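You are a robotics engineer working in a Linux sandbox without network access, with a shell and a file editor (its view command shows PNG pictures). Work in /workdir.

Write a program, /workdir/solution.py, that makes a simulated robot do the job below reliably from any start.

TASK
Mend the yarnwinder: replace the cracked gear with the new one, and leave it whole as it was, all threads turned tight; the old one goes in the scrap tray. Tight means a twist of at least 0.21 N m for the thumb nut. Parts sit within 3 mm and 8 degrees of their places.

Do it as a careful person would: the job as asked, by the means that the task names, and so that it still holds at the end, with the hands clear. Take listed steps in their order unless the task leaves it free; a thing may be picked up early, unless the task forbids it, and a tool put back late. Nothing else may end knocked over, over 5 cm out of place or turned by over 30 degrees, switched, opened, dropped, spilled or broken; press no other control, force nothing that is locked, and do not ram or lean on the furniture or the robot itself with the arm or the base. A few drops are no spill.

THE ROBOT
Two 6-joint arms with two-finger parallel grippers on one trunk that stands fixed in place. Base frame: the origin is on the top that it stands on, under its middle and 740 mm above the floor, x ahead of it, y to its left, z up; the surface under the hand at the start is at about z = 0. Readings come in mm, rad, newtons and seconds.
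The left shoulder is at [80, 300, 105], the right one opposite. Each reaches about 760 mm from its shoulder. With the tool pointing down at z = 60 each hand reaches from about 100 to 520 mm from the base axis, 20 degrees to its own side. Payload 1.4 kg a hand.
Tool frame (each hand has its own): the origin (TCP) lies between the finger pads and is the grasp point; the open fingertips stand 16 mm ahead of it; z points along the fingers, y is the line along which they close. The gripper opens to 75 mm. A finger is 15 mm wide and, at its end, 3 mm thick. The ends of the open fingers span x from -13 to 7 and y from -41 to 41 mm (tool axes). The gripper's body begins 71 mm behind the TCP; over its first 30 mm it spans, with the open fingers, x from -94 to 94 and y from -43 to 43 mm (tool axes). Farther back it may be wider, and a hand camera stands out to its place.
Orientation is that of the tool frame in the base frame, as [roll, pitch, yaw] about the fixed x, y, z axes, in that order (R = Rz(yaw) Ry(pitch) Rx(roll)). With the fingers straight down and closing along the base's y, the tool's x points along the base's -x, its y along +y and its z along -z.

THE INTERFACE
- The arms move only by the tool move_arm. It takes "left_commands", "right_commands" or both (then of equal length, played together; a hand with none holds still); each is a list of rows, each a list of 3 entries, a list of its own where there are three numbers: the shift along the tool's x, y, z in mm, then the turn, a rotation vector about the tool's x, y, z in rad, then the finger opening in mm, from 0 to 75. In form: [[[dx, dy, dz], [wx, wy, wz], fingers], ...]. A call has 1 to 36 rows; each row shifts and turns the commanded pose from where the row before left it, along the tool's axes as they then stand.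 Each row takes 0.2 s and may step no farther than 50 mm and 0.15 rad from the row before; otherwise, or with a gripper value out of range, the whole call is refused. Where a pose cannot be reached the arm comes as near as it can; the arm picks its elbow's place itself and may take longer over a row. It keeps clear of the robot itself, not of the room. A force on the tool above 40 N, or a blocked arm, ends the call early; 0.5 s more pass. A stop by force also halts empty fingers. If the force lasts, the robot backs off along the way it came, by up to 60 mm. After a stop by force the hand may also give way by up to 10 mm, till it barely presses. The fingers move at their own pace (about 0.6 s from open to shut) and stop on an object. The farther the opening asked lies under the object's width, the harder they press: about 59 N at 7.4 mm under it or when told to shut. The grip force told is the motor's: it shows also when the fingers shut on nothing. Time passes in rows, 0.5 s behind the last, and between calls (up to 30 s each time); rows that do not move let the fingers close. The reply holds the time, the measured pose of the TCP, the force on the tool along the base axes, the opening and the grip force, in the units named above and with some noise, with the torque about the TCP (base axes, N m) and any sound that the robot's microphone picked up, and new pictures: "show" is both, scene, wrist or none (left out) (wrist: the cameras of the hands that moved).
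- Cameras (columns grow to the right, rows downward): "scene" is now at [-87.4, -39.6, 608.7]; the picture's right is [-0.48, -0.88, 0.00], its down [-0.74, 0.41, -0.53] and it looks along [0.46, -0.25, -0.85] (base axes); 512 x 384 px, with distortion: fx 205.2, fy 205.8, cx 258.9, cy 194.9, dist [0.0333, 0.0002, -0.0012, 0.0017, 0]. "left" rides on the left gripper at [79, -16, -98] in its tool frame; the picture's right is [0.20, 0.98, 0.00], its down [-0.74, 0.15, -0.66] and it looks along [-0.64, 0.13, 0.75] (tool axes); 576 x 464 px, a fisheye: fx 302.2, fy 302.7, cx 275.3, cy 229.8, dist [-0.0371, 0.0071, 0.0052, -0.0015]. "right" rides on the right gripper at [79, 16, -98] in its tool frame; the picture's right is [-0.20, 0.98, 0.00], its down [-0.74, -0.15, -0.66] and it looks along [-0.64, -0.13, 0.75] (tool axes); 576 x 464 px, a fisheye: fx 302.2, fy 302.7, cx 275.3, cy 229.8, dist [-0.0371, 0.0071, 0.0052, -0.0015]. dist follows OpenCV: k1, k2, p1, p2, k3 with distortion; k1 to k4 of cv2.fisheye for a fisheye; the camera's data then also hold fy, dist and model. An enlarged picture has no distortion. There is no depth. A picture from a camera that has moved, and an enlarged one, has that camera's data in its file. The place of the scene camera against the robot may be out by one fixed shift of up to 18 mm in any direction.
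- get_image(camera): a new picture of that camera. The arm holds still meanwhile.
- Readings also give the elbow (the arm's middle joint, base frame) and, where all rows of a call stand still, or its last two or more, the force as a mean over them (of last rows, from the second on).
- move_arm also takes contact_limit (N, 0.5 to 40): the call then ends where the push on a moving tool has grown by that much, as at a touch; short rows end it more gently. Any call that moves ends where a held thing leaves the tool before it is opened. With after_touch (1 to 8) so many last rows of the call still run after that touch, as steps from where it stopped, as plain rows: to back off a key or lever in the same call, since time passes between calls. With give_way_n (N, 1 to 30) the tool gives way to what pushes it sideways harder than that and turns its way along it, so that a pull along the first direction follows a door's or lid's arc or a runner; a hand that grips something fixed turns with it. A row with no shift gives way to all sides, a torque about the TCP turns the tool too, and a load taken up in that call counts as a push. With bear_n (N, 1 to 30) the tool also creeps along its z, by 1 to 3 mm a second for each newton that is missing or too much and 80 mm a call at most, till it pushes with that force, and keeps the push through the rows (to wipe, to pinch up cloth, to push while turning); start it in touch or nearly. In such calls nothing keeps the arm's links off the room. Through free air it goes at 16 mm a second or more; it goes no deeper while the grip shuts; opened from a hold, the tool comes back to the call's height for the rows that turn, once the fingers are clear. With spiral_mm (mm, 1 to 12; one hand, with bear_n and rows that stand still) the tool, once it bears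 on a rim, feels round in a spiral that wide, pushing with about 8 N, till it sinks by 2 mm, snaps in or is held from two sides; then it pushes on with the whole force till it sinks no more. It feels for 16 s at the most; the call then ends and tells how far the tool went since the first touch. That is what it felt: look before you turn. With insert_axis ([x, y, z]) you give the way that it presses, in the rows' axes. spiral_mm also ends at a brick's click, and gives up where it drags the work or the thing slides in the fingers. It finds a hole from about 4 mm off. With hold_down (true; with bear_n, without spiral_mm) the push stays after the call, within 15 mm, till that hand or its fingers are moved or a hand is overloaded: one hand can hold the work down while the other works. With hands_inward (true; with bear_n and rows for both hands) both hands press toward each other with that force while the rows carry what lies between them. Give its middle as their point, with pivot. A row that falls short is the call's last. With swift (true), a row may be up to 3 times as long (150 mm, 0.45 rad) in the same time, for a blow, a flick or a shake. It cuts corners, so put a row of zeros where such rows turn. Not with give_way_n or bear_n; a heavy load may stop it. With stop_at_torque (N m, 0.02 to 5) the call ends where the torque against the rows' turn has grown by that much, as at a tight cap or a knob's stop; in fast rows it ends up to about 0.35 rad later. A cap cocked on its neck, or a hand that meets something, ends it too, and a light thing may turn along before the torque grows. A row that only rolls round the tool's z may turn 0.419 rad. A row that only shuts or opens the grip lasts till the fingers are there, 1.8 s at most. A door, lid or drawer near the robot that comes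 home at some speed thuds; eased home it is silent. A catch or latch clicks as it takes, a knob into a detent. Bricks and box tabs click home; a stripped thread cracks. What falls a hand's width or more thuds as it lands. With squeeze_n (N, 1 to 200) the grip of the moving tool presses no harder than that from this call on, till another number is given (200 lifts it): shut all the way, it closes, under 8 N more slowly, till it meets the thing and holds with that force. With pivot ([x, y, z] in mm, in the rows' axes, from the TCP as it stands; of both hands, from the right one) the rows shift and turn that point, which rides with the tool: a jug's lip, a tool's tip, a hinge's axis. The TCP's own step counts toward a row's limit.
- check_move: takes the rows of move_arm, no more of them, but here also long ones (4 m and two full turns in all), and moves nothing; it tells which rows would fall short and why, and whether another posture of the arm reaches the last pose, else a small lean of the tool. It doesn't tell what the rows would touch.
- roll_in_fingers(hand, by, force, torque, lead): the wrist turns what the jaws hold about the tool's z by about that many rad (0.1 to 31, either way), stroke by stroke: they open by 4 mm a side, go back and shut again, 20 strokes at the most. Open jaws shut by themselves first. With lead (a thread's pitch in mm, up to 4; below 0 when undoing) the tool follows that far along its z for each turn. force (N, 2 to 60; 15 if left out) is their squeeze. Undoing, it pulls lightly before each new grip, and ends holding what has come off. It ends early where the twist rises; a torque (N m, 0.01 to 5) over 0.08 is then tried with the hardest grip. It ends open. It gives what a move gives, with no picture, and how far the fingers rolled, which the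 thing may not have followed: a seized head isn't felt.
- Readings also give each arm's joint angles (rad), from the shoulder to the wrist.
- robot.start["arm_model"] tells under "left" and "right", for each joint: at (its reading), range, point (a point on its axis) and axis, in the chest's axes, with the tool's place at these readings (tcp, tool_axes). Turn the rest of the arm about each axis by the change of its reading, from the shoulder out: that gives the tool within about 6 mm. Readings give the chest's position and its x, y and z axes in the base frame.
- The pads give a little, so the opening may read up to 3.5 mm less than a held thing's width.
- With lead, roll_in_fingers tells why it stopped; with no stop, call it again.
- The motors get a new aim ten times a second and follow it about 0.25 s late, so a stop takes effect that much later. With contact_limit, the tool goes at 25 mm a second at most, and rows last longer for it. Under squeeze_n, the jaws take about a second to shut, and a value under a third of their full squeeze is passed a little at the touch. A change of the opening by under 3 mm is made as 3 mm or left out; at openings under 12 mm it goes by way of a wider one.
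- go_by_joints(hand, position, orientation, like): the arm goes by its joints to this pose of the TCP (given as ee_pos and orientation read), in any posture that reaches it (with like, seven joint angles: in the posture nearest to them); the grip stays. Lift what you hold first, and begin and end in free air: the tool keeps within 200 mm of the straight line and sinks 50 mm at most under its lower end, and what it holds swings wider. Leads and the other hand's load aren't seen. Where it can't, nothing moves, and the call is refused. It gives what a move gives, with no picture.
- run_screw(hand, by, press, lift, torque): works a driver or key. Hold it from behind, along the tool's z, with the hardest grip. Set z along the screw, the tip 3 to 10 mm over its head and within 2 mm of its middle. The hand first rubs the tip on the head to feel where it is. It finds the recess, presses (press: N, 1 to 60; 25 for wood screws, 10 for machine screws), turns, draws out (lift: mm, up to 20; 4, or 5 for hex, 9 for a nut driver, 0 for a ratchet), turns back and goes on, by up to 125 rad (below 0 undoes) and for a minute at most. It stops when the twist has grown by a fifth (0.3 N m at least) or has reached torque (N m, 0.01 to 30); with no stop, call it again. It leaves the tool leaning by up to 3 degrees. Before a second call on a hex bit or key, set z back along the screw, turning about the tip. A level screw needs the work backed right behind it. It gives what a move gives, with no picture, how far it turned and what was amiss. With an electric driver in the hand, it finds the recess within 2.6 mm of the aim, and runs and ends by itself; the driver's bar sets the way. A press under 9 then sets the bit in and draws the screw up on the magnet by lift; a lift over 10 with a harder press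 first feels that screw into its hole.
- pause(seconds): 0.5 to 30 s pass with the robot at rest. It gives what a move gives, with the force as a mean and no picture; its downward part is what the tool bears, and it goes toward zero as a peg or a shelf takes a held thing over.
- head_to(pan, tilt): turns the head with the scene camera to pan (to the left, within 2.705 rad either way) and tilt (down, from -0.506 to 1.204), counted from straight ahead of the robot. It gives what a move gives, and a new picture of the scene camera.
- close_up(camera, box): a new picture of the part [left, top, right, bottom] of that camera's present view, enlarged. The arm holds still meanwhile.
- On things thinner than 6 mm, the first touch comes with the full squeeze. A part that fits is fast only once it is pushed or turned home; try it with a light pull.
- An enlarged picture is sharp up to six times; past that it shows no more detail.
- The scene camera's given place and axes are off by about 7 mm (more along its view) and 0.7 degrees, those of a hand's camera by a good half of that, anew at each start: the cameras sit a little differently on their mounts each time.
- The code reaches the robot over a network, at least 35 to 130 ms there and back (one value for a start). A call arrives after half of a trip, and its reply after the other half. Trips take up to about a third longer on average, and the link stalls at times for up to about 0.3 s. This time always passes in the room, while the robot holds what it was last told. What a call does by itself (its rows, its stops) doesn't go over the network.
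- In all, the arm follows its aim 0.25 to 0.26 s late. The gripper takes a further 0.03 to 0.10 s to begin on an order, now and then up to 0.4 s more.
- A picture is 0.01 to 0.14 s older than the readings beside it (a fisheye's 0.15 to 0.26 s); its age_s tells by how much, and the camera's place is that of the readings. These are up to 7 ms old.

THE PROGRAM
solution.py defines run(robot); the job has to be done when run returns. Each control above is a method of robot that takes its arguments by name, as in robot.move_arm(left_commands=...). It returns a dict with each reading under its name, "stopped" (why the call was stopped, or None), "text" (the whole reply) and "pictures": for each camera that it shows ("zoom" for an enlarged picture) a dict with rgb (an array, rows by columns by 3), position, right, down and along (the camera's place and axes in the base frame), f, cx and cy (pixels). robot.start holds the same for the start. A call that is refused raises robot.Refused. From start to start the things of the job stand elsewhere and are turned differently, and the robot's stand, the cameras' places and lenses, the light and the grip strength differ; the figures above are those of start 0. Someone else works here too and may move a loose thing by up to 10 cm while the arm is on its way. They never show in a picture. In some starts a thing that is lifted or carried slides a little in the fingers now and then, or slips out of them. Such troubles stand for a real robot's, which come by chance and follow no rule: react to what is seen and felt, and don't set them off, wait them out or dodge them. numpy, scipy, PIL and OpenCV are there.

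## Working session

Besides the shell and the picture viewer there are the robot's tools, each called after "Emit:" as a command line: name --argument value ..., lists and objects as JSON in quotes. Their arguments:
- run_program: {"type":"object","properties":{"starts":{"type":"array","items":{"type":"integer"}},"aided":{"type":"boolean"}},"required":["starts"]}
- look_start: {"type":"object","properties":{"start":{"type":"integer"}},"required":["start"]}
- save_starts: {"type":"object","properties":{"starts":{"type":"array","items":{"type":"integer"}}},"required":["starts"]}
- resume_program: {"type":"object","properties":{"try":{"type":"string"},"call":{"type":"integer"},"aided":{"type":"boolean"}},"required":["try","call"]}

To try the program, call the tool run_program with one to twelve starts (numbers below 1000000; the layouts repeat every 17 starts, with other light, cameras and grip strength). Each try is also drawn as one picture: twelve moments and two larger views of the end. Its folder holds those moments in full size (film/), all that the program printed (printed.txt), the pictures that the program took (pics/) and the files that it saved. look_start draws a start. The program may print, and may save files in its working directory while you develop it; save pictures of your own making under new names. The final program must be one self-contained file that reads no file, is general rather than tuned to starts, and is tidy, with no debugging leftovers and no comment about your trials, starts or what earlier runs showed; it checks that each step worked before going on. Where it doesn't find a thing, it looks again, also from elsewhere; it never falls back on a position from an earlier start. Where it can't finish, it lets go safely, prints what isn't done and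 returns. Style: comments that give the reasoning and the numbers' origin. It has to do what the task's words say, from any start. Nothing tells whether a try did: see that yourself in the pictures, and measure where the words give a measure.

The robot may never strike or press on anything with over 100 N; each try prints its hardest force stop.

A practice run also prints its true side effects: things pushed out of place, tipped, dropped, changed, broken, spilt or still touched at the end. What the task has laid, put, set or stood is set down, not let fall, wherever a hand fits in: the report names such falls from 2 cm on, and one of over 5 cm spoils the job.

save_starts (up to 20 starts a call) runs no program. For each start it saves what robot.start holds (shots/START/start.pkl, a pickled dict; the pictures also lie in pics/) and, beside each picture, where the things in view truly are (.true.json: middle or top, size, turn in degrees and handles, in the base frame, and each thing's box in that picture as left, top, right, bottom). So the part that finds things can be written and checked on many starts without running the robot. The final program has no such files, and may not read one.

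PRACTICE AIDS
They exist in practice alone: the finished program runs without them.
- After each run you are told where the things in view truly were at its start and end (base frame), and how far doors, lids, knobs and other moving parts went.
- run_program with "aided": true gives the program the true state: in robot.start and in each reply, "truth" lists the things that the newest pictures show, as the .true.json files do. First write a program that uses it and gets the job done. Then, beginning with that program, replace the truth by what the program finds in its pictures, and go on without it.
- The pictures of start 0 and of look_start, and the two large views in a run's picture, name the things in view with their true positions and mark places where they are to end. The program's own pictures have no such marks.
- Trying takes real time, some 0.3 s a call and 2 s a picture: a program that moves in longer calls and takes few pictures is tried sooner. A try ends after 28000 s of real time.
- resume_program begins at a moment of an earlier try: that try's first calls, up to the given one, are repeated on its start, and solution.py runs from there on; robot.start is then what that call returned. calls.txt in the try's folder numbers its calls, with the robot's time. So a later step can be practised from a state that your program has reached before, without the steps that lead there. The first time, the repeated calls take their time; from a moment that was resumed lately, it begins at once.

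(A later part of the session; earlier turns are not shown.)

```bash
cd /workdir && cat src/e_arm.py src/f_plan.py
```

```text
# ---------------------------------------------------------------- one arm

class Chain:
    """An arm's kinematics from robot.start["arm_model"], for many postures at once."""

    def __init__(self, start, side):
        model = start["arm_model"][side]
        chest = pose(start["chest position"])
        chest[:3, :3] = np.array(start["chest axes"]).T
        self.real = np.flatnonzero(np.linalg.norm(model["axis"], axis=1) > 0.5)
        self.zero, self.range = np.array(model["at"])[self.real], np.array(model["range"])[self.real]
        self.point = carry(chest, np.array(model["point"])[self.real])
        self.axis = unit(np.array(model["axis"])[self.real] @ chest[:3, :3].T)
        self.tool = pose(model["tcp"])
        self.tool[:3, :3] = Rotation.from_matrix(np.array(model["tool_axes"]).T).as_matrix()
        self.tool = chest @ self.tool

    def forward(self, q):
        """Tool poses, their Jacobians, and the pose of each link relative to the start."""
        T = np.tile(np.eye(4), (len(q), 1, 1))
        links, axes, points = [], [], []
        for i, (axis, point) in enumerate(zip(self.axis, self.point)):
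            axes.append(T[:, :3, :3] @ axis)
            points.append(T[:, :3, :3] @ point + T[:, :3, 3])
            K, angle = np.cross(np.eye(3), axis), (q[:, i] - self.zero[i])[:, None, None]
            joint = np.tile(np.eye(4), (len(q), 1, 1))
            joint[:, :3, :3] += np.sin(angle) * K + (1 - np.cos(angle)) * (K @ K)
            joint[:, :3, 3] = point - joint[:, :3, :3] @ point
            T = T @ joint
            links.append(T)
        T = T @ self.tool
        axes, points = np.stack(axes, 1), np.stack(points, 1)
        J = np.concatenate([np.cross(axes, T[:, None, :3, 3] - points), axes], 2)
        return T, J.transpose(0, 2, 1), links

    def solve(self, goals):
        """Joint angles for tool poses, and how far (rad) each posture is from its nearest joint limit."""
        goals = np.asarray(goals).reshape(-1, 4, 4)
        q = np.tile(self.zero, (len(goals), 1))
        wrist = goals[:, :3] @ inv(self.tool) @ np.r_[self.point[5], 1] - self.point[0]
        swing = np.arctan2(wrist[:, 1], wrist[:, 0])
        q[:, 0] = swing * self.axis[0, 2]
        q[:, 5] = wrap(hand_yaw(goals) - swing) * np.sign(self.axis[5, 2])
        lever = np.array([1, 1, 1, 200, 200, 200.0])
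        for _ in range(14):
            T, J, links = self.forward(q)
            turn = Rotation.from_matrix(goals[:, :3, :3] @ T[:, :3, :3].transpose(0, 2, 1)).as_rotvec()
            error, J = np.c_[goals[:, :3, 3] - T[:, :3, 3], turn] * lever, J * lever[:, None]
            if np.abs(error).max() < 0.05:
                break
            Jt = J.transpose(0, 2, 1)
            step = np.linalg.solve(Jt @ J + 50 * np.eye(6), Jt @ error[..., None])[..., 0]
            q += step / np.maximum(1, np.abs(step).max(1, keepdims=True) / 0.5)
        room = np.minimum(q - self.range[:, 0], self.range[:, 1] - q)
        # The arm is stretched straight at an elbow reading of 0.25 or so, and is of no use near there.
        room[:, 2] -= 0.4
        # As check_move tells, the robot keeps its wrist, the middle of its hand and its camera so far from the arms' feet.
        feet = self.point[0] * np.array([(1, 1, 0), (1, -1, 0)])
        for points, extent, least in ((links[4] @ np.r_[self.point[4], 1], (0, 0, np.inf), (0, 120)),
                                      (T @ (-28, 0, -55, 1), (0, 50, 68), 115), (T @ (82, 0, -62, 1), (0, 0, 85), 66)):
            apart = np.maximum(0, np.abs(points[:, None, :3] - feet) - extent)
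            room = np.c_[room, (np.linalg.norm(apart, axis=2) - least) / 200]
        return q, np.where(np.abs(error).max(1) < 0.5, room.min(1), -1.0)


class Drift:
    """Learns where the tool truly is, against its reading, from sightings of the winder.

    The error is a Gaussian process over the joint angles: fixed errors of the arm's foot, links and
    joint zeros, a part that bends smoothly with the posture, and play, which fades as the arm travels.
    """

    def __init__(self, chain):
        self.chain = chain
        self.seen, self.errors, self.gram = [], [], np.zeros((0, 0))

    def _describe(self, q, travel):
        (T,), (J,), links = self.chain.forward(q[None])

        def rigid(link, point, shift, turn):
            R, arm = link[:3, :3], T[:3, 3] - carry(link, point)
            columns = np.block([[R, np.cross(R.T, arm).T], [np.zeros((3, 3)), R]])
            return columns * np.r_[np.ones(3) * shift, np.ones(3) * turn * DEG]

        # The foot's share includes the error of the winder's place as the scene camera gave it.
        fixed = [rigid(np.eye(4), self.chain.point[0], (14, 14, 3), (0.7, 0.7, 1.0)), J * 2 * DEG]
        fixed += [rigid(link[0], point, 1.0, 0.3) for link, point in zip(links, self.chain.point)]
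        return q, travel, np.hstack(fixed), J * DEG

    @staticmethod
    def _kernel(many, one):
        q, travel, fixed, J = (np.array(column) for column in zip(*many))
        apart = (q - one[0]) ** 2
        bend = 1.5 ** 2 * np.exp(-0.5 * apart / 1.2 ** 2) + 0.5 ** 2 * np.exp(-0.5 * apart.sum(1, keepdims=True) / 0.8 ** 2)
        fade = np.exp(-np.abs(travel - one[1]) / 80)[:, None]
        K = fixed @ one[2].T + (J * (bend + 0.08 ** 2 * fade)[:, None]) @ one[3].T
        return (K + fade[..., None] * spread(0.2, 0.05)).reshape(-1, 6)

    def add(self, q, travel, error, noise):
        one = self._describe(q, travel)
        self.seen.append(one)
        self.errors.append(error)
        column = self._kernel(self.seen, one)
        column[-6:] += noise
        self.gram = np.block([[self.gram, column[:-6]], [column.T]])
        self.factor = cho_factor(self.gram)
        self.weights = cho_solve(self.factor, np.concatenate(self.errors))

    def error(self, q, travel):
        if not self.seen:
            return np.zeros(6)
        return self._kernel(self.seen, self._describe(q, travel)).T @ self.weights

    def doubt(self, q, travel):
        one = self._describe(q, travel)
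        own = self._kernel([one], one)
        if not self.seen:
            return own
        k = self._kernel(self.seen, one)
        return own - k.T @ cho_solve(self.factor, k)


def eased(rows):
    """Shares of a way that would take so many rows at full speed, starting and ending gently."""
    count = max(1, int(np.ceil(rows)) + 2 * (rows > 0.5))
    speed = np.minimum(1, np.minimum(np.arange(count) + 0.7, count - 0.5 - np.arange(count)) / 2)
    return np.cumsum(speed) / speed.sum()


class Arm:
    """Moves one hand in true coordinates. The robot does not tell its commanded pose, so that is tracked."""

    def __init__(self, robot, side):
        self.robot, self.side = robot, side
        self.chain = Chain(robot.start, side)
        self.drift = Drift(self.chain)
        self.travel, self.read = 0.0, None
        self.take(robot.start)
        self.command, self.opening = self.read.copy(), 75.0
        self.parked = self.calibrated = False
        self.held, self.hold = None, None  # the part in the fingers, and its pose in the tool frame
        self.tried = []  # tool poses that the present step has missed or gripped in; another go is better made otherwise
        self.mount = inv(self.read) @ Picture(robot.start["pictures"][side]).read

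    def take(self, reply):
        """Keeps the readings of a reply."""
        self.reply = reply
        read = pose(reply[self.side + "_ee_pos"])
        read[:3, :3] = Rotation.from_euler("xyz", reply[self.side + "_orientation"]).as_matrix()
        if self.read is not None:
            self.travel += self.length(read, self.read)
        self.read = read
        self.q = np.array(reply[self.side + "_joint angles"])[self.chain.real]
        self.width = reply[self.side + "_width"]
        self.force = np.array(reply.get(self.side + "_mean force", reply[self.side + "_ft_force"]))
        self.moment = np.array(reply[self.side + "_moment"])

    @staticmethod
    def length(A, B):
        """A distance between poses that counts a turn at a lever of 100 mm."""
        return np.linalg.norm(gap(A, B) * [1, 1, 1, 100, 100, 100])

    def bearing(self, point):
        """The direction of a point from the arm's foot."""
        return np.arctan2(*(point - self.chain.point[0])[1::-1])

    @property
    def tool(self):
        """Where the tool truly is."""
        return nudged(self.read, self.drift.error(self.q, self.travel))

    def reading_for(self, T):
        """What the arm would read with its tool truly at T."""
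        read, travel = T, self.travel + self.length(T, self.tool)
        for _ in range(2):
            read = nudged(T, -self.drift.error(self.chain.solve(read)[0][0], travel))
        return read

    def send(self, commands, rest=2, **options):
        """Plays commanded poses (or a new opening) one a row, then still rows. False if the arm was stopped."""
        commands = list(commands) + [None] * rest
        for i in range(0, len(commands), 36):
            rows, command = [], self.command
            for T in commands[i:i + 36]:
                step = np.eye(4)
                if np.ndim(T):
                    step, command = inv(command) @ T, pose(T[:3, 3], rotvec(T))
                elif T is not None:
                    self.opening = T
                rows.append([step[:3, 3].tolist(), rotvec(step).tolist(), float(self.opening)])
            self.take(self.robot.move_arm(**{self.side + "_commands": rows}, **options))
            self.command = command
            if self.reply["stopped"] or "out of reach" in self.reply["text"]:
                self.command = self.read.copy()
                return False
        return True

    def glide(self, commands, pace=30.0, **options):
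        """Runs to each commanded pose at `pace` mm a row, easing in and out so that no corner is cut."""
        rows = []
        for start, end in zip([self.command] + commands, commands):
            step = gap(end, start)
            # A row may turn by 0.15 rad; 0.11 leaves room for the easing.
            rows += [nudged(start, step * share)
                     for share in eased(max(np.linalg.norm(step[:3]) / pace, np.linalg.norm(step[3:]) / 0.11))]
        return self.send(rows, **options)

    def go(self, poses, pace=30.0, **options):
        """Moves the tool through true poses in free air."""
        done = self.glide([self.reading_for(T) for T in poses], pace, **options)
        # What is left between command and reading is friction, which changes, and sag, which stays.
        self.command = nudged(self.command, 0.6 * gap(self.read, self.command))
        return done

    def offset(self, step):
        """The command for a true step from here; what friction or a touch holds back stays as it is."""
        goal = self.reading_for(nudged(self.tool, np.r_[step, np.zeros(6 - len(step))]))
        return nudged(self.command, gap(goal, self.reading_for(self.tool)))

    def shift(self, step, pace=10.0, **options):
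        return self.glide([self.offset(step)], pace, **options)

    def settle(self, T, within=0.6, tries=4):
        """Corrects the command until the tool lies at T; friction leaves it 1 to 2 mm off at first."""
        for _ in range(tries):
            error = gap(T, self.tool)
            there = np.linalg.norm(error * [1, 1, 0.4, 0, 0, 0]) < within and np.linalg.norm(error[3:]) < 0.8 * DEG
            # Friction alone never holds the hand 3 mm above its command: then it stands on something.
            if there or (self.read - self.command)[2, 3] > 3:
                return
            if not self.shift(error * [0.8, 0.8, 0.8, 0.5, 0.5, 0.5], rest=1):
                return

    def bear(self, force, commands=(), rest=2, **options):
        """Presses straight down with a force while the commands play."""
        self.send(commands, rest, bear_n=force, insert_axis=(-self.tool[2, :3]).tolist(), **options)
        self.command = self.read.copy()

    def grip(self, opening, **options):
        """A stop on force halts the fingers too, so they are asked again."""
        return any(self.send([opening], rest=2, **options) for _ in range(3))

    def picture(self, box=None):
        return snap(self.robot, self.side, box)

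    def limbs(self):
        """The whole arm, rather too thick, as (shape, pose): this is what it may hide from the head's camera."""
        links, tool = self.chain.forward(self.q[None])[2], self.tool
        joints = [carry(link[0], point) + (tool - self.read)[:3, 3] for link, point in zip(links, self.chain.point)]
        ends = [joints[0] * (1, 1, 0), *joints[1:5], carry(tool, (-44, 0, -90))]
        ball = turned([(30, -52), (60, 0), (30, 52)], sides=8)
        pieces = [np.vstack([a + ball, b + ball]) for a, b in zip(ends, ends[1:])]
        pieces += [carry(tool, block(-75, 15, -55, 55, -100, 18)), carry(tool, block(0, 110, -40, 40, -135, -80))]
        return Shape([(piece, "finger", 0) for piece in pieces]), np.eye(4)

    def hand_shapes(self):
        """The fingers and the palm in the hand camera's frame."""
        T = inv(self.mount)
        return [(FINGERS[s], T @ pose((0, s * self.width / 2, 0))) for s in (1, -1)] + [(PALM, T)]


def snap(robot, camera, box=None):
    if box is None:
        return Picture(robot.get_image(camera=camera)["pictures"][camera])
    return Picture(robot.close_up(camera=camera, box=[int(v) for v in box])["pictures"]["zoom"])


def hand_yaw(T):
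    return np.arctan2(-T[..., 0, 1], T[..., 1, 1])


def hand_pose(point, yaw, pitch=0.0):
    """The tool pose with the middle of the fingertips at point, leaning its fingers forward by pitch."""
    return upright(*point, yaw) @ pose(turn=(0, np.pi - pitch, 0)) @ pose((-1, 0, -15.2))


# ---------------------------------------------------------------- keeping clear

AMPLE = 30.0  # more room than this makes no difference
YAWS = np.arange(-180, 180, 10) * DEG


class Trouble(Exception):
    """A step went wrong; the text says how."""


class Blocked(Trouble):
    """No way was found, and nothing has moved."""


class Thing:
    def __init__(self, name, shape, T):
        self.name, self.shape, self.pose = name, shape, T
        self.lost, self.doubt = False, None  # doubt: the covariance that the last look left


def clearance(poses, points, things, ample=AMPLE):
    """For each tool pose: the least distance from points that ride with the tool to the things."""
    P = points @ poses[:, :3, :3].transpose(0, 2, 1) + poses[:, None, :3, 3]
    room = np.full(len(poses), ample)
    x, y, z = np.moveaxis(P, -1, 0)
    for thing in things:
        corners = carry(thing.pose, thing.shape.corners)
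        low, high = corners.min(0) - ample, corners.max(0) + ample
        near = np.nonzero((z < high[2]) & (x > low[0]) & (x < high[0]) & (y > low[1]) & (y < high[1]))
        np.minimum.at(room, near[0], thing.shape.distance(carry(inv(thing.pose), P[near])))
    return room


def lowest(poses, points):
    return (poses[:, 2, :3] @ points.T).min(1) + poses[:, 2, 3]


def route(arm, goal, things, points, count):
    """Corner poses of a clear way to the goal: the shortest of a lazily checked road map, with a fine for
    tight places. A held part only turns about the vertical on the way. None if `count` poses give no way."""
    start, steady, rng = arm.tool, bool(arm.held), np.random.default_rng(count)
    ends = np.array([start, goal])
    errors = [gap(start, arm.read), gap(goal, arm.reading_for(goal))]

    def judge(poses):
        """Room to the things and the table, and the joints' room (rad)."""
        apart = np.linalg.norm(poses[:, None, :3, 3] - ends[:, :3, 3], axis=2) + 1e-6
        joints = arm.chain.solve(nudged_all(poses, -(apart[:, ::-1] / apart.sum(1, keepdims=True)) @ errors))[1]
        return np.minimum(clearance(poses, points, things), lowest(poses, points)), joints

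    climb = goal[2, 3] - start[2, 3]
    nodes = [raised(T, max(0, up) + height) for T, up in zip(ends, (climb, -climb)) for height in (1, 10, 25, 50, 90)]
    nodes += [raised(T, 20) for T in ends] + [T @ inv(arm.hold) for T in (arm.held.trail if steady else ())]
    foot = arm.chain.point[0]
    polar = np.array([(arm.bearing(p), np.hypot(*(p - foot)[:2])) for p in ends[:, :3, 3]])
    turn = np.diff(wrap(hand_yaw(ends) - polar[:, 0]) + polar[:, 0])[0]
    for k in range(count):
        # The other poses are strewn ever wider: about the arc that the arm would swing along, and about ways
        # that do the shifts and the turn one after another.
        T, width = ends[k % 2], k / count
        if k % 4 < 2:
            bearing, reach = polar[0] + (rng.random() ** 2 * (1 - 2 * (k % 2)) % 1) * (polar[1] - polar[0])
            p = carry(upright(*foot, bearing), (reach, 0, 0)) + rng.normal(0, 15 + 90 * width, 3)
            swing = wrap(arm.bearing(p) - arm.bearing(T[:3, 3])) + rng.normal(0, 0.5 * width)
        else:
            shares = np.clip(rng.uniform(-0.7, 1.7, 4), 0, 1)
            p = start[:3, 3] + shares[:3] * (goal - start)[:3, 3] + rng.normal(0, 40 + 90 * width, 3) * (rng.random(3) < 0.5)
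            swing = (shares[3] - k % 2) * turn
        p[2] = rng.uniform(ends[:, 2, 3].max() if k % 8 > 3 else ends[:, 2, 3].min(), max(230 - 70 * steady, ends[:, 2, 3].max() + 20))
        lean = pose(turn=(0, 0 if steady else -rng.uniform(0, 30) * DEG, 0))
        nodes.append(upright(*p, swing) @ pose(-T[:3, 3]) @ T @ lean)
    room, joints = judge(np.array(nodes))
    nodes = np.concatenate([ends, np.array(nodes)[(room > 10) & (joints > 0.05)]])
    room, joints = judge(ends)
    least_room, least_joints = min(6, room.min() - 1.5), min(0.02, joints.min() - 0.01)

    flat = np.c_[nodes[:, :3, 3], 70 * nodes[:, :3, :3].reshape(-1, 9)]
    length = np.linalg.norm(flat[:, None] - flat, axis=2)
    # Nearly half a turn might be made the other way round once the poses are set right, so 150 degrees is the most.
    too_far = np.einsum("aij,bij->ab", nodes[:, :3, :3], nodes[:, :3, :3]) < 1 + 2 * np.cos(150 * DEG)
    cost, checked = np.where(too_far, np.inf, 1.4 * length + 60), np.zeros(length.shape, bool)
    for left in range(count + 30, -1, -1):
        # In the last round, only ways that are known to be clear are left.
        total, before = dijkstra(np.where(checked | (left > 0), cost, np.inf), indices=1, return_predecessors=True)
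        if np.isinf(total[0]):
            return None
        path = [0]
        while path[-1] != 1:
            path.append(before[path[-1]])
        fresh = [(a, b) for a, b in zip(path, path[1:]) if not checked[a, b]]
        if not fresh:
            return list(nodes[path[1:]])
        for a, b in fresh:
            shares = np.linspace(0, 1, int(length[a, b] / 8) + 2)
            room, joints = judge(nudged_all(nodes[a], np.outer(shares, gap(nodes[b], nodes[a]))))
            fine = 12 * (np.maximum(0, 1 - room / 22) ** 2).mean()
            clear = room.min() > least_room and joints.min() > least_joints
            cost[a, b] = cost[b, a] = length[a, b] * (1 + fine) + 60 if clear else np.inf
            checked[a, b] = checked[b, a] = True
```

```bash
cd /workdir && cat src/g_bench.py
```

```text
# ---------------------------------------------------------------- what stands where

FULL_TURN = 2 * np.pi
LEANS = np.array([0, 10, 20, 30, 40]) * DEG
TOOTH = {NUT: FULL_TURN / 16, OLD_GEAR: FULL_TURN / 24, NEW_GEAR: FULL_TURN / 24, DOUBLE: FULL_TURN / 20}
# Where else a fallen part can be taken, as (x, z, width): across something round, and by the faces of its wheel.
KNOBS = {OLD_GEAR: [(0, 44, 24)], NEW_GEAR: [(0, 44, 24)], DOUBLE: [(0, 5, 33)], CONE: [(0, 58, 32.5)], CRANK: [(-40.3, 26, 15.8)]}
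RIMS = {OLD_GEAR: (24, 5, 10), NEW_GEAR: (24, 5, 10), DOUBLE: (22, 17, 10), CONE: (27, 1.7, 3.4)}
HEAD_TURNS = [(-0.5, 1.0), (0.1, 1.0), (0.7, 1.0), (-1.1, 1.0), (0.0, 0.6)]


class Lost(Trouble):
    """A thing is not in the fingers, or not where it was."""

    def __init__(self, thing, text):
        super().__init__("the %s %s" % (thing.name, text))
        thing.lost = True


class Part(Thing):
    """A part of the winder. The fingertips take it `low` above its foot, across `width`. It meets the winder
    when its foot is down at `entry`. A part that is not round belongs on its seat one way only."""

    def __init__(self, name, shape, seat, width, low, entry, squeeze=22):
        super().__init__(name, shape, seat)
        self.seat, self.low, self.entry = seat, low, entry
        self.handle = self.usual = (0, low, width)  # where it is being taken, as (x, z, width)
        self.squeeze, self.seated, self.scrapped, self.spot = squeeze, True, False, None
        self.trail = []  # poses that it has been carried through, which help to find the way back
        self.round = shape not in (BAR, CRANK)

    @property
    def width(self):
        return self.handle[2]

    @property
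    def wide(self):
        """The opening for taking it."""
        return self.width + (11 if self.shape is NUT else 26 if self.by_rim else 16)

    @property
    def by_rim(self):
        return self.handle == RIMS.get(self.shape)

    def grasp(self, yaw, lean=0.0):
        """The tool's pose in the part's frame. A leaning fingertip's corner hangs lower; coming from the side or
        from below, the fingertips have to reach past the part's middle."""
        height = self.low + 5.8 * (abs(np.sin(lean)) if np.cos(lean) > 0 else 1)
        return hand_pose((0, 0, height), yaw, lean) @ pose((2.5 * (self.shape is NUT), 0, 4 * (abs(np.sin(lean)) > 0.7)))

    def grasps(self, leans=LEANS):
        # The bar is taken across; turned by more than 30 degrees, a finger would come down on the crank's arm.
        yaws = {BAR: YAWS[9::18], CRANK: YAWS[np.abs(np.sin(YAWS)) < 0.51]}.get(self.shape, YAWS)
        return self.roomy([self.grasp(yaw, lean) for lean in leans for yaw in yaws])

    def roomy(self, grasps):
        """Those of the grasps in which the open hand is clear of the part itself."""
        grasps, points = np.array(grasps), hand_skin(self.wide)
        return grasps[clearance(grasps, points[points[:, 2] < 5], [Thing("", self.shape, np.eye(4))]) > 3]

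    def handles(self):
        """Makes each place where the fallen part can be taken its handle in turn, and gives the grasps there."""
        leans = np.arange(-180, 180, 10) * DEG
        self.handle = self.usual
        yield self.grasps(leans)
        for x, z, width in KNOBS.get(self.shape, ()):
            self.handle = x, z, width
            yield self.roomy([hand_pose((x, 0, z), yaw, lean) @ pose((0, 0, 4)) for lean in leans for yaw in YAWS])
        if self.shape in RIMS:
            x, z, _ = self.handle = RIMS[self.shape]
            # The fingers may come at a slant: shutting, they turn the wheel square to them.
            yield self.roomy([upright(yaw=yaw) @ pose((x + 7, 0, z), (0, slant * DEG, 0)) @ hand_pose((0, 0, -7), side * 90 * DEG)
                              for yaw in YAWS for slant in (65, 90, 115) for side in (1, -1)])
        self.handle = self.usual

    def tumbles(self):
        """Ways to lie after a short fall; about the vertical they may be turned any way."""
        if self.shape is BAR:
            turns = [(0, 0), (6, 0), (-6, 0), (15, 0), (-15, 0), (0, 20), (0, -20), (0, 45), (0, -45), (0, 90)]
        elif self.round:
            turns = [(tilt, 0) for tilt in ((0, 20, 45, 90) if self.shape in STUBBY else (0, 14, 28, 42, 70, 100, 120, 140, 160))]
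        else:
            turns = [(0, 0), (20, 0), (-20, 0), (0, 20), (0, -20), (0, 45), (0, -45), (0, -140)]
            turns += [(side * tilt, 0) for side in (1, -1) for tilt in (45, 80, 100)]
        return [pose(turn=np.array([*turn, 0]) * DEG) @ pose((0, 0, -self.shape.height / 2)) for turn in turns]

    def lookalikes(self):
        """Its pose, and those that a single view could take for it: upended, on either end, or on its side."""
        if self.shape not in STUBBY:
            return [self.pose]
        middle = STUBBY[self.shape] * UP
        point, over = carry(self.pose, middle), pose(turn=(np.pi, 0, 0))
        poses = [self.pose @ pose(middle) @ over, pose(point), pose(point) @ over]
        poses += [upright(*point, yaw * DEG) @ pose(turn=(np.pi / 2, 0, 0)) for yaw in range(0, 360, 24)]
        return [self.pose] + [T @ pose(-middle) for T in poses]

    def wrong_end(self, picture, T):
        """From 0 to 1: how badly the end that faces the camera matches. The mouth of a bore is darker than its rim
        by 0.6 or more; the cap has none at its top."""
        facing = unit(inv(T)[:3, 3] - STUBBY.get(self.shape, 0) * UP)[2]
        if self.shape not in STUBBY or abs(facing) < 0.2:
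            return 0.0
        dark = np.clip(picture.darkness(T @ pose((facing > 0) * self.shape.height * UP)) / 0.6, 0, 1)
        return dark if facing > 0 and self.shape is CAP else 1 - dark

    def at_rest(self, T):
        """T, set level if it is as good as standing on the table, and else raised out of the table."""
        if T[2, 3] < 4 + 3 * (self.shape is NUT) and tilt_of(T) < (2 if self.shape is BAR else 7) * DEG:
            return level(T)
        return raised(T, max(0, -carry(T, self.shape.corners)[:, 2].min()))

    def alike(self, T):
        """The poses that are as good as T."""
        return np.array([T @ upright(yaw=a * DEG) for a in range(0, 360, 30 if self.round else 360)])

    def fills(self, opening):
        return 0.6 * self.width - 1 < opening < self.width + 5

    def over_seat(self, T):
        return np.linalg.norm((T - self.seat)[:2, 3]) < 12 and tilt_of(T) < 20 * DEG

    def rise(self, T):
        """How far the part has to rise from T to be clear."""
        return max(5, self.entry + 9 - T[2, 3]) if self.over_seat(T) else np.clip(100 - T[2, 3], 15, 40)


class Bench:
    """Keeps track of all things. Its frame is the base frame, shifted so that the winder stands where the head's
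    camera first shows it; every camera is then set right by the winder."""

    def __init__(self, robot):
        self.robot = robot
        self.arms = [Arm(robot, side) for side in ("right", "left")]
        self.stand = Thing("stand", STAND, np.eye(4))
        self.room, self.fixed = [self.stand], []  # the room is only kept clear of; what is fixed also shows in pictures
        self.parts, self.tray, self.leaflet = {}, None, None
        self.head_read, self.head_error = np.eye(4), np.eye(4)

    def lay_out(self, W):
        """Sets up the whole winder at W. The parts are listed in the order in which they come off."""
        self.base = Thing("winder", BASE, W)
        self.pinion = Thing("cone pinion", PINION, W @ upright(0, PINION_Y, 20))
        self.room, self.fixed = [self.stand] + [Thing("wall", WALL, W @ T) for T in WALLS], [self.base, self.pinion]
        for name, shape, y, z, *handling in (
                ("yarn cone", CONE, PINION_Y, 70, 37, 25, 84),
                ("axle cap", CAP, GEAR_Y, 85, 22, 2.5, 94, 45),
                ("crank", CRANK, GEAR_Y, 70, 30, 2, 94),
                ("left nut", NUT, STUD_Y, 66.8, 29.5, 5, 86),
                ("right nut", NUT, -STUD_Y, 66.8, 29.5, 5, 86),
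                ("bridge bar", BAR, 0, 56, 42, 2, 94, 30),
                ("double gear", DOUBLE, 0, 20, 19.6, 24, 72),
                ("cracked gear", OLD_GEAR, GEAR_Y, 20, 24, 28, 94)):
            self.parts[name] = Part(name, shape, W @ upright(0, y, z), *handling)

    def things(self, *but):
        """All that stands about."""
        but += tuple(arm.held for arm in self.arms)
        return [t for t in self.room + self.fixed + [self.tray] + list(self.parts.values()) if t and t not in but]

    def other(self, arm):
        return self.arms[arm is self.arms[0]]

    def loose(self):
        """What stands free on the table."""
        return [t for t in self.things(*self.room, *self.fixed) if t.pose[2, 3] < 2 and not t.lost]

    def on_table(self, points, margin=0.0):
        """Those of the points that lie on the table, so far in from its edges, and not under the robot's stand."""
        return points[(TABLE_TOP.distance(carry(inv(self.base.pose), points)) < -margin) & (STAND.distance(points + 2 * UP) > 6)]

    def seated(self, *shapes):
        return [p for p in self.parts.values() if p.seated and p.shape in shapes]

    # ------------------------------------------------------------ looking at things whose place is known

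    def calibrate(self, arm):
        """Finds where the camera sits on the hand, from the fingers."""
        if not arm.calibrated:
            pictures, hand = [arm.picture(), arm.picture([150, 110, 400, 330])], arm.hand_shapes()
            fit = Fit(pictures, hand[:2], hand[2:], inv(arm.mount), spread(3.5, 0.2)).search().refine()
            if fit.quality > 0.6:
                arm.mount, arm.calibrated = arm.mount @ inv(fit.motion()), True
        return arm.calibrated

    def view(self, arm, things):
        """Things as (shape, pose in the frame of the hand's camera)."""
        if arm.held:
            arm.held.pose = arm.tool @ arm.hold
        camera = inv(arm.tool @ arm.mount)
        return [(t.shape, camera @ t.pose) for t in things]

    def cover(self, arm, but):
        """All that may hide something from the hand's camera."""
        things = [t for t in self.things(*self.room) + [arm.held] if t and t not in but and not t.lost]
        return self.view(arm, things) + arm.hand_shapes()

    def pictures(self, arm, thing=None):
        """A picture from the hand, and an enlarged one of the thing."""
        pictures = [arm.picture()]
        if thing:
            (shape, T), = self.view(arm, [thing])
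            pictures.append(arm.picture(pictures[0].box_round(carry(T, shape.corners), 25, 70, 140)))
        return pictures

    def sight(self, arm, pictures):
        """Learns from the winder, if it shows, where the hand truly is."""
        tool, doubt = arm.tool, arm.drift.doubt(arm.q, arm.travel)
        if arm.held and arm.held.shape is BAR and arm.held.over_seat(tool @ arm.hold):
            return False  # the bar hides all but one edge, which would mislead
        group = [self.base] + (self.seated(BAR) if arm.drift.seen else self.seated(BAR, NUT, CONE, CAP))
        camera = inv(tool @ arm.mount)
        fit = Fit(pictures, self.view(arm, group), self.cover(arm, group), camera @ pose(tool[:3, 3]), 2 * doubt + spread(0.7, 0.2))
        fit.search().refine()
        if fit.quality < 0.6 or fit.length < 50 or fit.surprise() > 5:
            return False
        # The drift is told what the edges alone say; few edges leave some directions wide open.
        noise = np.linalg.inv(fit.information + np.linalg.inv(spread(300, 60)))
        error = gap(inv(fit.motion() @ camera) @ inv(arm.mount), arm.read)
        arm.drift.add(arm.q, arm.travel, error - (noise @ fit.pull - fit.step), noise)
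        return True

    def locate(self, arm, pictures, thing, doubt):
        """Fits a thing's pose to the pictures; doubt is about its foot, in its own axes or, held, in the tool's.
        Gives the share of its outline that was found, or 0 if that is too little."""
        group = self.view(arm, [thing])
        about = arm.tool @ pose((0, 0, 10)) if arm.held is thing else thing.pose
        if thing.shape in TOOTH:
            axis = about[:3, :3].T @ thing.pose[:3, 2]
            lever = np.r_[np.cross(axis, about[:3, :3].T @ (about - thing.pose)[:3, 3]), axis]
            doubt = doubt + np.outer(lever, lever) * (TOOTH[thing.shape] / 3) ** 2
        fit = Fit(pictures, group, self.cover(arm, [thing]), inv(arm.tool @ arm.mount) @ about, doubt).search().refine()
        found = fit.quality > thing.shape.plain and fit.length > 12
        if found:
            thing.pose = about @ pose(fit.step[:3], fit.step[3:]) @ inv(about) @ thing.pose
            thing.doubt = np.linalg.inv(fit.information + np.linalg.inv(doubt))
            if arm.held is thing:
                arm.hold = inv(arm.tool) @ thing.pose
        return fit.quality * found

    def look(self, arm, thing=None, doubt=None, close=False):
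        """Whether the hand's camera shows the thing, or with none given the winder."""
        pictures = self.pictures(arm, thing if close else None)
        sighted = self.sight(arm, pictures)
        return self.locate(arm, pictures, thing, doubt) if thing else sighted

    def check_hold(self, arm):
        part = arm.held
        if part and ("left the tool" in arm.reply["text"] or not part.fills(arm.width)):
            part.pose, arm.held = arm.tool @ arm.hold, None
            raise Lost(part, "slipped out of the fingers")

    def look_at_held(self, arm, close=True):
        """Whether the part shows in the fingers. It can only have slid along them or tipped between them."""
        self.check_hold(arm)
        pictures, hold = self.pictures(arm, arm.held if close else None), arm.hold
        self.sight(arm, pictures)
        if self.locate(arm, pictures, arm.held, spread((1, 0.7, 1), (1, 2, 1.5))):
            return True
        for tip in (0, 30, -30, 60, -60, 90, -90):
            arm.hold = pose((0, 0, 10), (0, tip * DEG, 0)) @ pose((0, 0, -10)) @ hold
            if self.locate(arm, pictures, arm.held, spread((4, 1, 5), (2, 14, 4))):
                return True
        arm.hold = hold
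        return False

    def need_held(self, arm):
        if not self.look_at_held(arm):
            raise Trouble("the %s does not show in the fingers as it should" % arm.held.name)

    # ------------------------------------------------------------ searching with the cameras where they are

    def steadfast(self):
        """What cannot have been moved, as (shape, pose)."""
        return [(t.shape, t.pose) for t in self.things(*self.room, *self.loose()) if not t.lost]

    def head_eye(self):
        picture = snap(self.robot, "scene")
        if Arm.length(picture.read, self.head_read) > 2:
            # The head has turned, and its error with it.
            group = [self.base] + self.seated(BAR, CONE)
            eye = Eye(self.robot, "scene", picture, picture.read @ self.head_error, [])
            quality, W = eye.fit(relative(group, self.base.pose), self.base.pose, spread(10, 0.8),
                                 relative(self.things(*self.room, *group), self.base.pose))
            if quality > 0.6:
                self.head_error = inv(picture.read) @ self.base.pose @ inv(W) @ eye.camera
            self.head_read = picture.read
        hiding = self.steadfast() + [arm.limbs() for arm in self.arms] + [(STAND, np.eye(4))]
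        hiding += [(arm.held.shape, arm.tool @ arm.hold) for arm in self.arms if arm.held]
        return Eye(self.robot, "scene", picture, picture.read @ self.head_error, hiding)

    def hand_eye(self, arm):
        picture = arm.picture()
        self.sight(arm, [picture])
        camera = arm.tool @ arm.mount
        hiding = [(shape, camera @ T) for shape, T in arm.hand_shapes() + self.view(arm, [arm.held] if arm.held else [])]
        hiding += self.steadfast() + [self.other(arm).limbs(), (STAND, np.eye(4))]
        return Eye(self.robot, arm.side, picture, camera, hiding)

    def spot_thing(self, eye, thing, reach=np.inf, flat=True):
        """Looks for a thing within reach of where it was: flat on the free table, or else lying anyhow on anything."""
        points = self.on_table(TABLE[np.linalg.norm((TABLE - thing.pose[:3, 3])[:, :2], axis=1) < reach])
        # Seen flatter than 24 degrees, the table's places run together with what is far behind them.
        points = points[unit(eye.camera[:3, 3] - points)[:, 2] > 0.4]
        points = thinned(points, 14 if thing.shape in (TRAY, BAR) else 7)
        if flat:
            points = points[clearance(standing(points), np.array([2 * UP]), self.things(thing)) > 6]
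        if not len(points):
            return False
        # Neither a fall nor a shove turns the long bar far.
        yaws = yaw_of(thing.pose) + np.array(range(-30, 31, 6) if thing.shape is BAR else range(0, 360, 15 if flat else 30)) * DEG
        if flat:
            # The tray is nearly square, so it is tried both ways.
            rests = [np.eye(4), upright(yaw=90 * DEG)] if thing.shape is TRAY else [np.eye(4)]
            guesses = [(rests, standing(points, yaws[:{TRAY: 6, BAR: None, CRANK: None}.get(thing.shape, 1)]))]
        else:
            points = eye.tinged(thing.shape, points)
            below = [(t.shape, t.pose) for t in self.things(thing, self.leaflet, *self.room) if not t.lost]
            guesses = [([rest], lowered(standing(points, yaws), carry(rest, thing.shape.skin), below)) for rest in thing.tumbles()]
        T = eye.find(thing.shape, guesses, [(t.shape, t.pose) for t in self.loose() if t is not thing], flat)
        if T is not None:
            thing.pose = T
        return T is not None

    def review(self, eye):
        """Whether a loose thing has been moved; that may be by up to 100 mm. What is hidden is taken to have stayed."""
        moved = False
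        for thing in self.loose():
            before = thing.pose
            if not eye.shows_in_place(thing) and self.spot_thing(eye, thing, 125):
                if np.linalg.norm((thing.pose - before)[:2, 3]) > 15:
                    moved = True
                else:
                    thing.pose = before
        return moved

    def find_winder(self):
        self.lay_out(np.eye(4))
        group = [self.base] + self.seated(BAR, NUT, CONE, CAP, CRANK)
        for turn in [None] + HEAD_TURNS:
            if turn:
                self.robot.head_to(pan=turn[0], tilt=turn[1])
            picture = snap(self.robot, "scene")
            eye = Eye(self.robot, "scene", picture, picture.read, [])
            W = eye.find_winder(relative(group, np.eye(4)), relative(self.things(*self.room, *group), np.eye(4)))
            if W is not None:
                self.lay_out(level(W))
                self.head_read, self.head_error = picture.read, inv(picture.read) @ level(W) @ inv(W) @ picture.read
                return
        self.parts.clear()
        raise Trouble("the yarnwinder is nowhere to be seen")

    def find_leaflet(self):
        if not self.leaflet and (T := self.head_eye().find_leaflet()) is not None:
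            self.leaflet = Thing("leaflet", LEAFLET, T)
            self.fixed.append(self.leaflet)
        return bool(self.leaflet)


def relative(things, T):
    """Things as (shape, pose in the frame T)."""
    return [(t.shape, inv(T) @ t.pose) for t in things]
```

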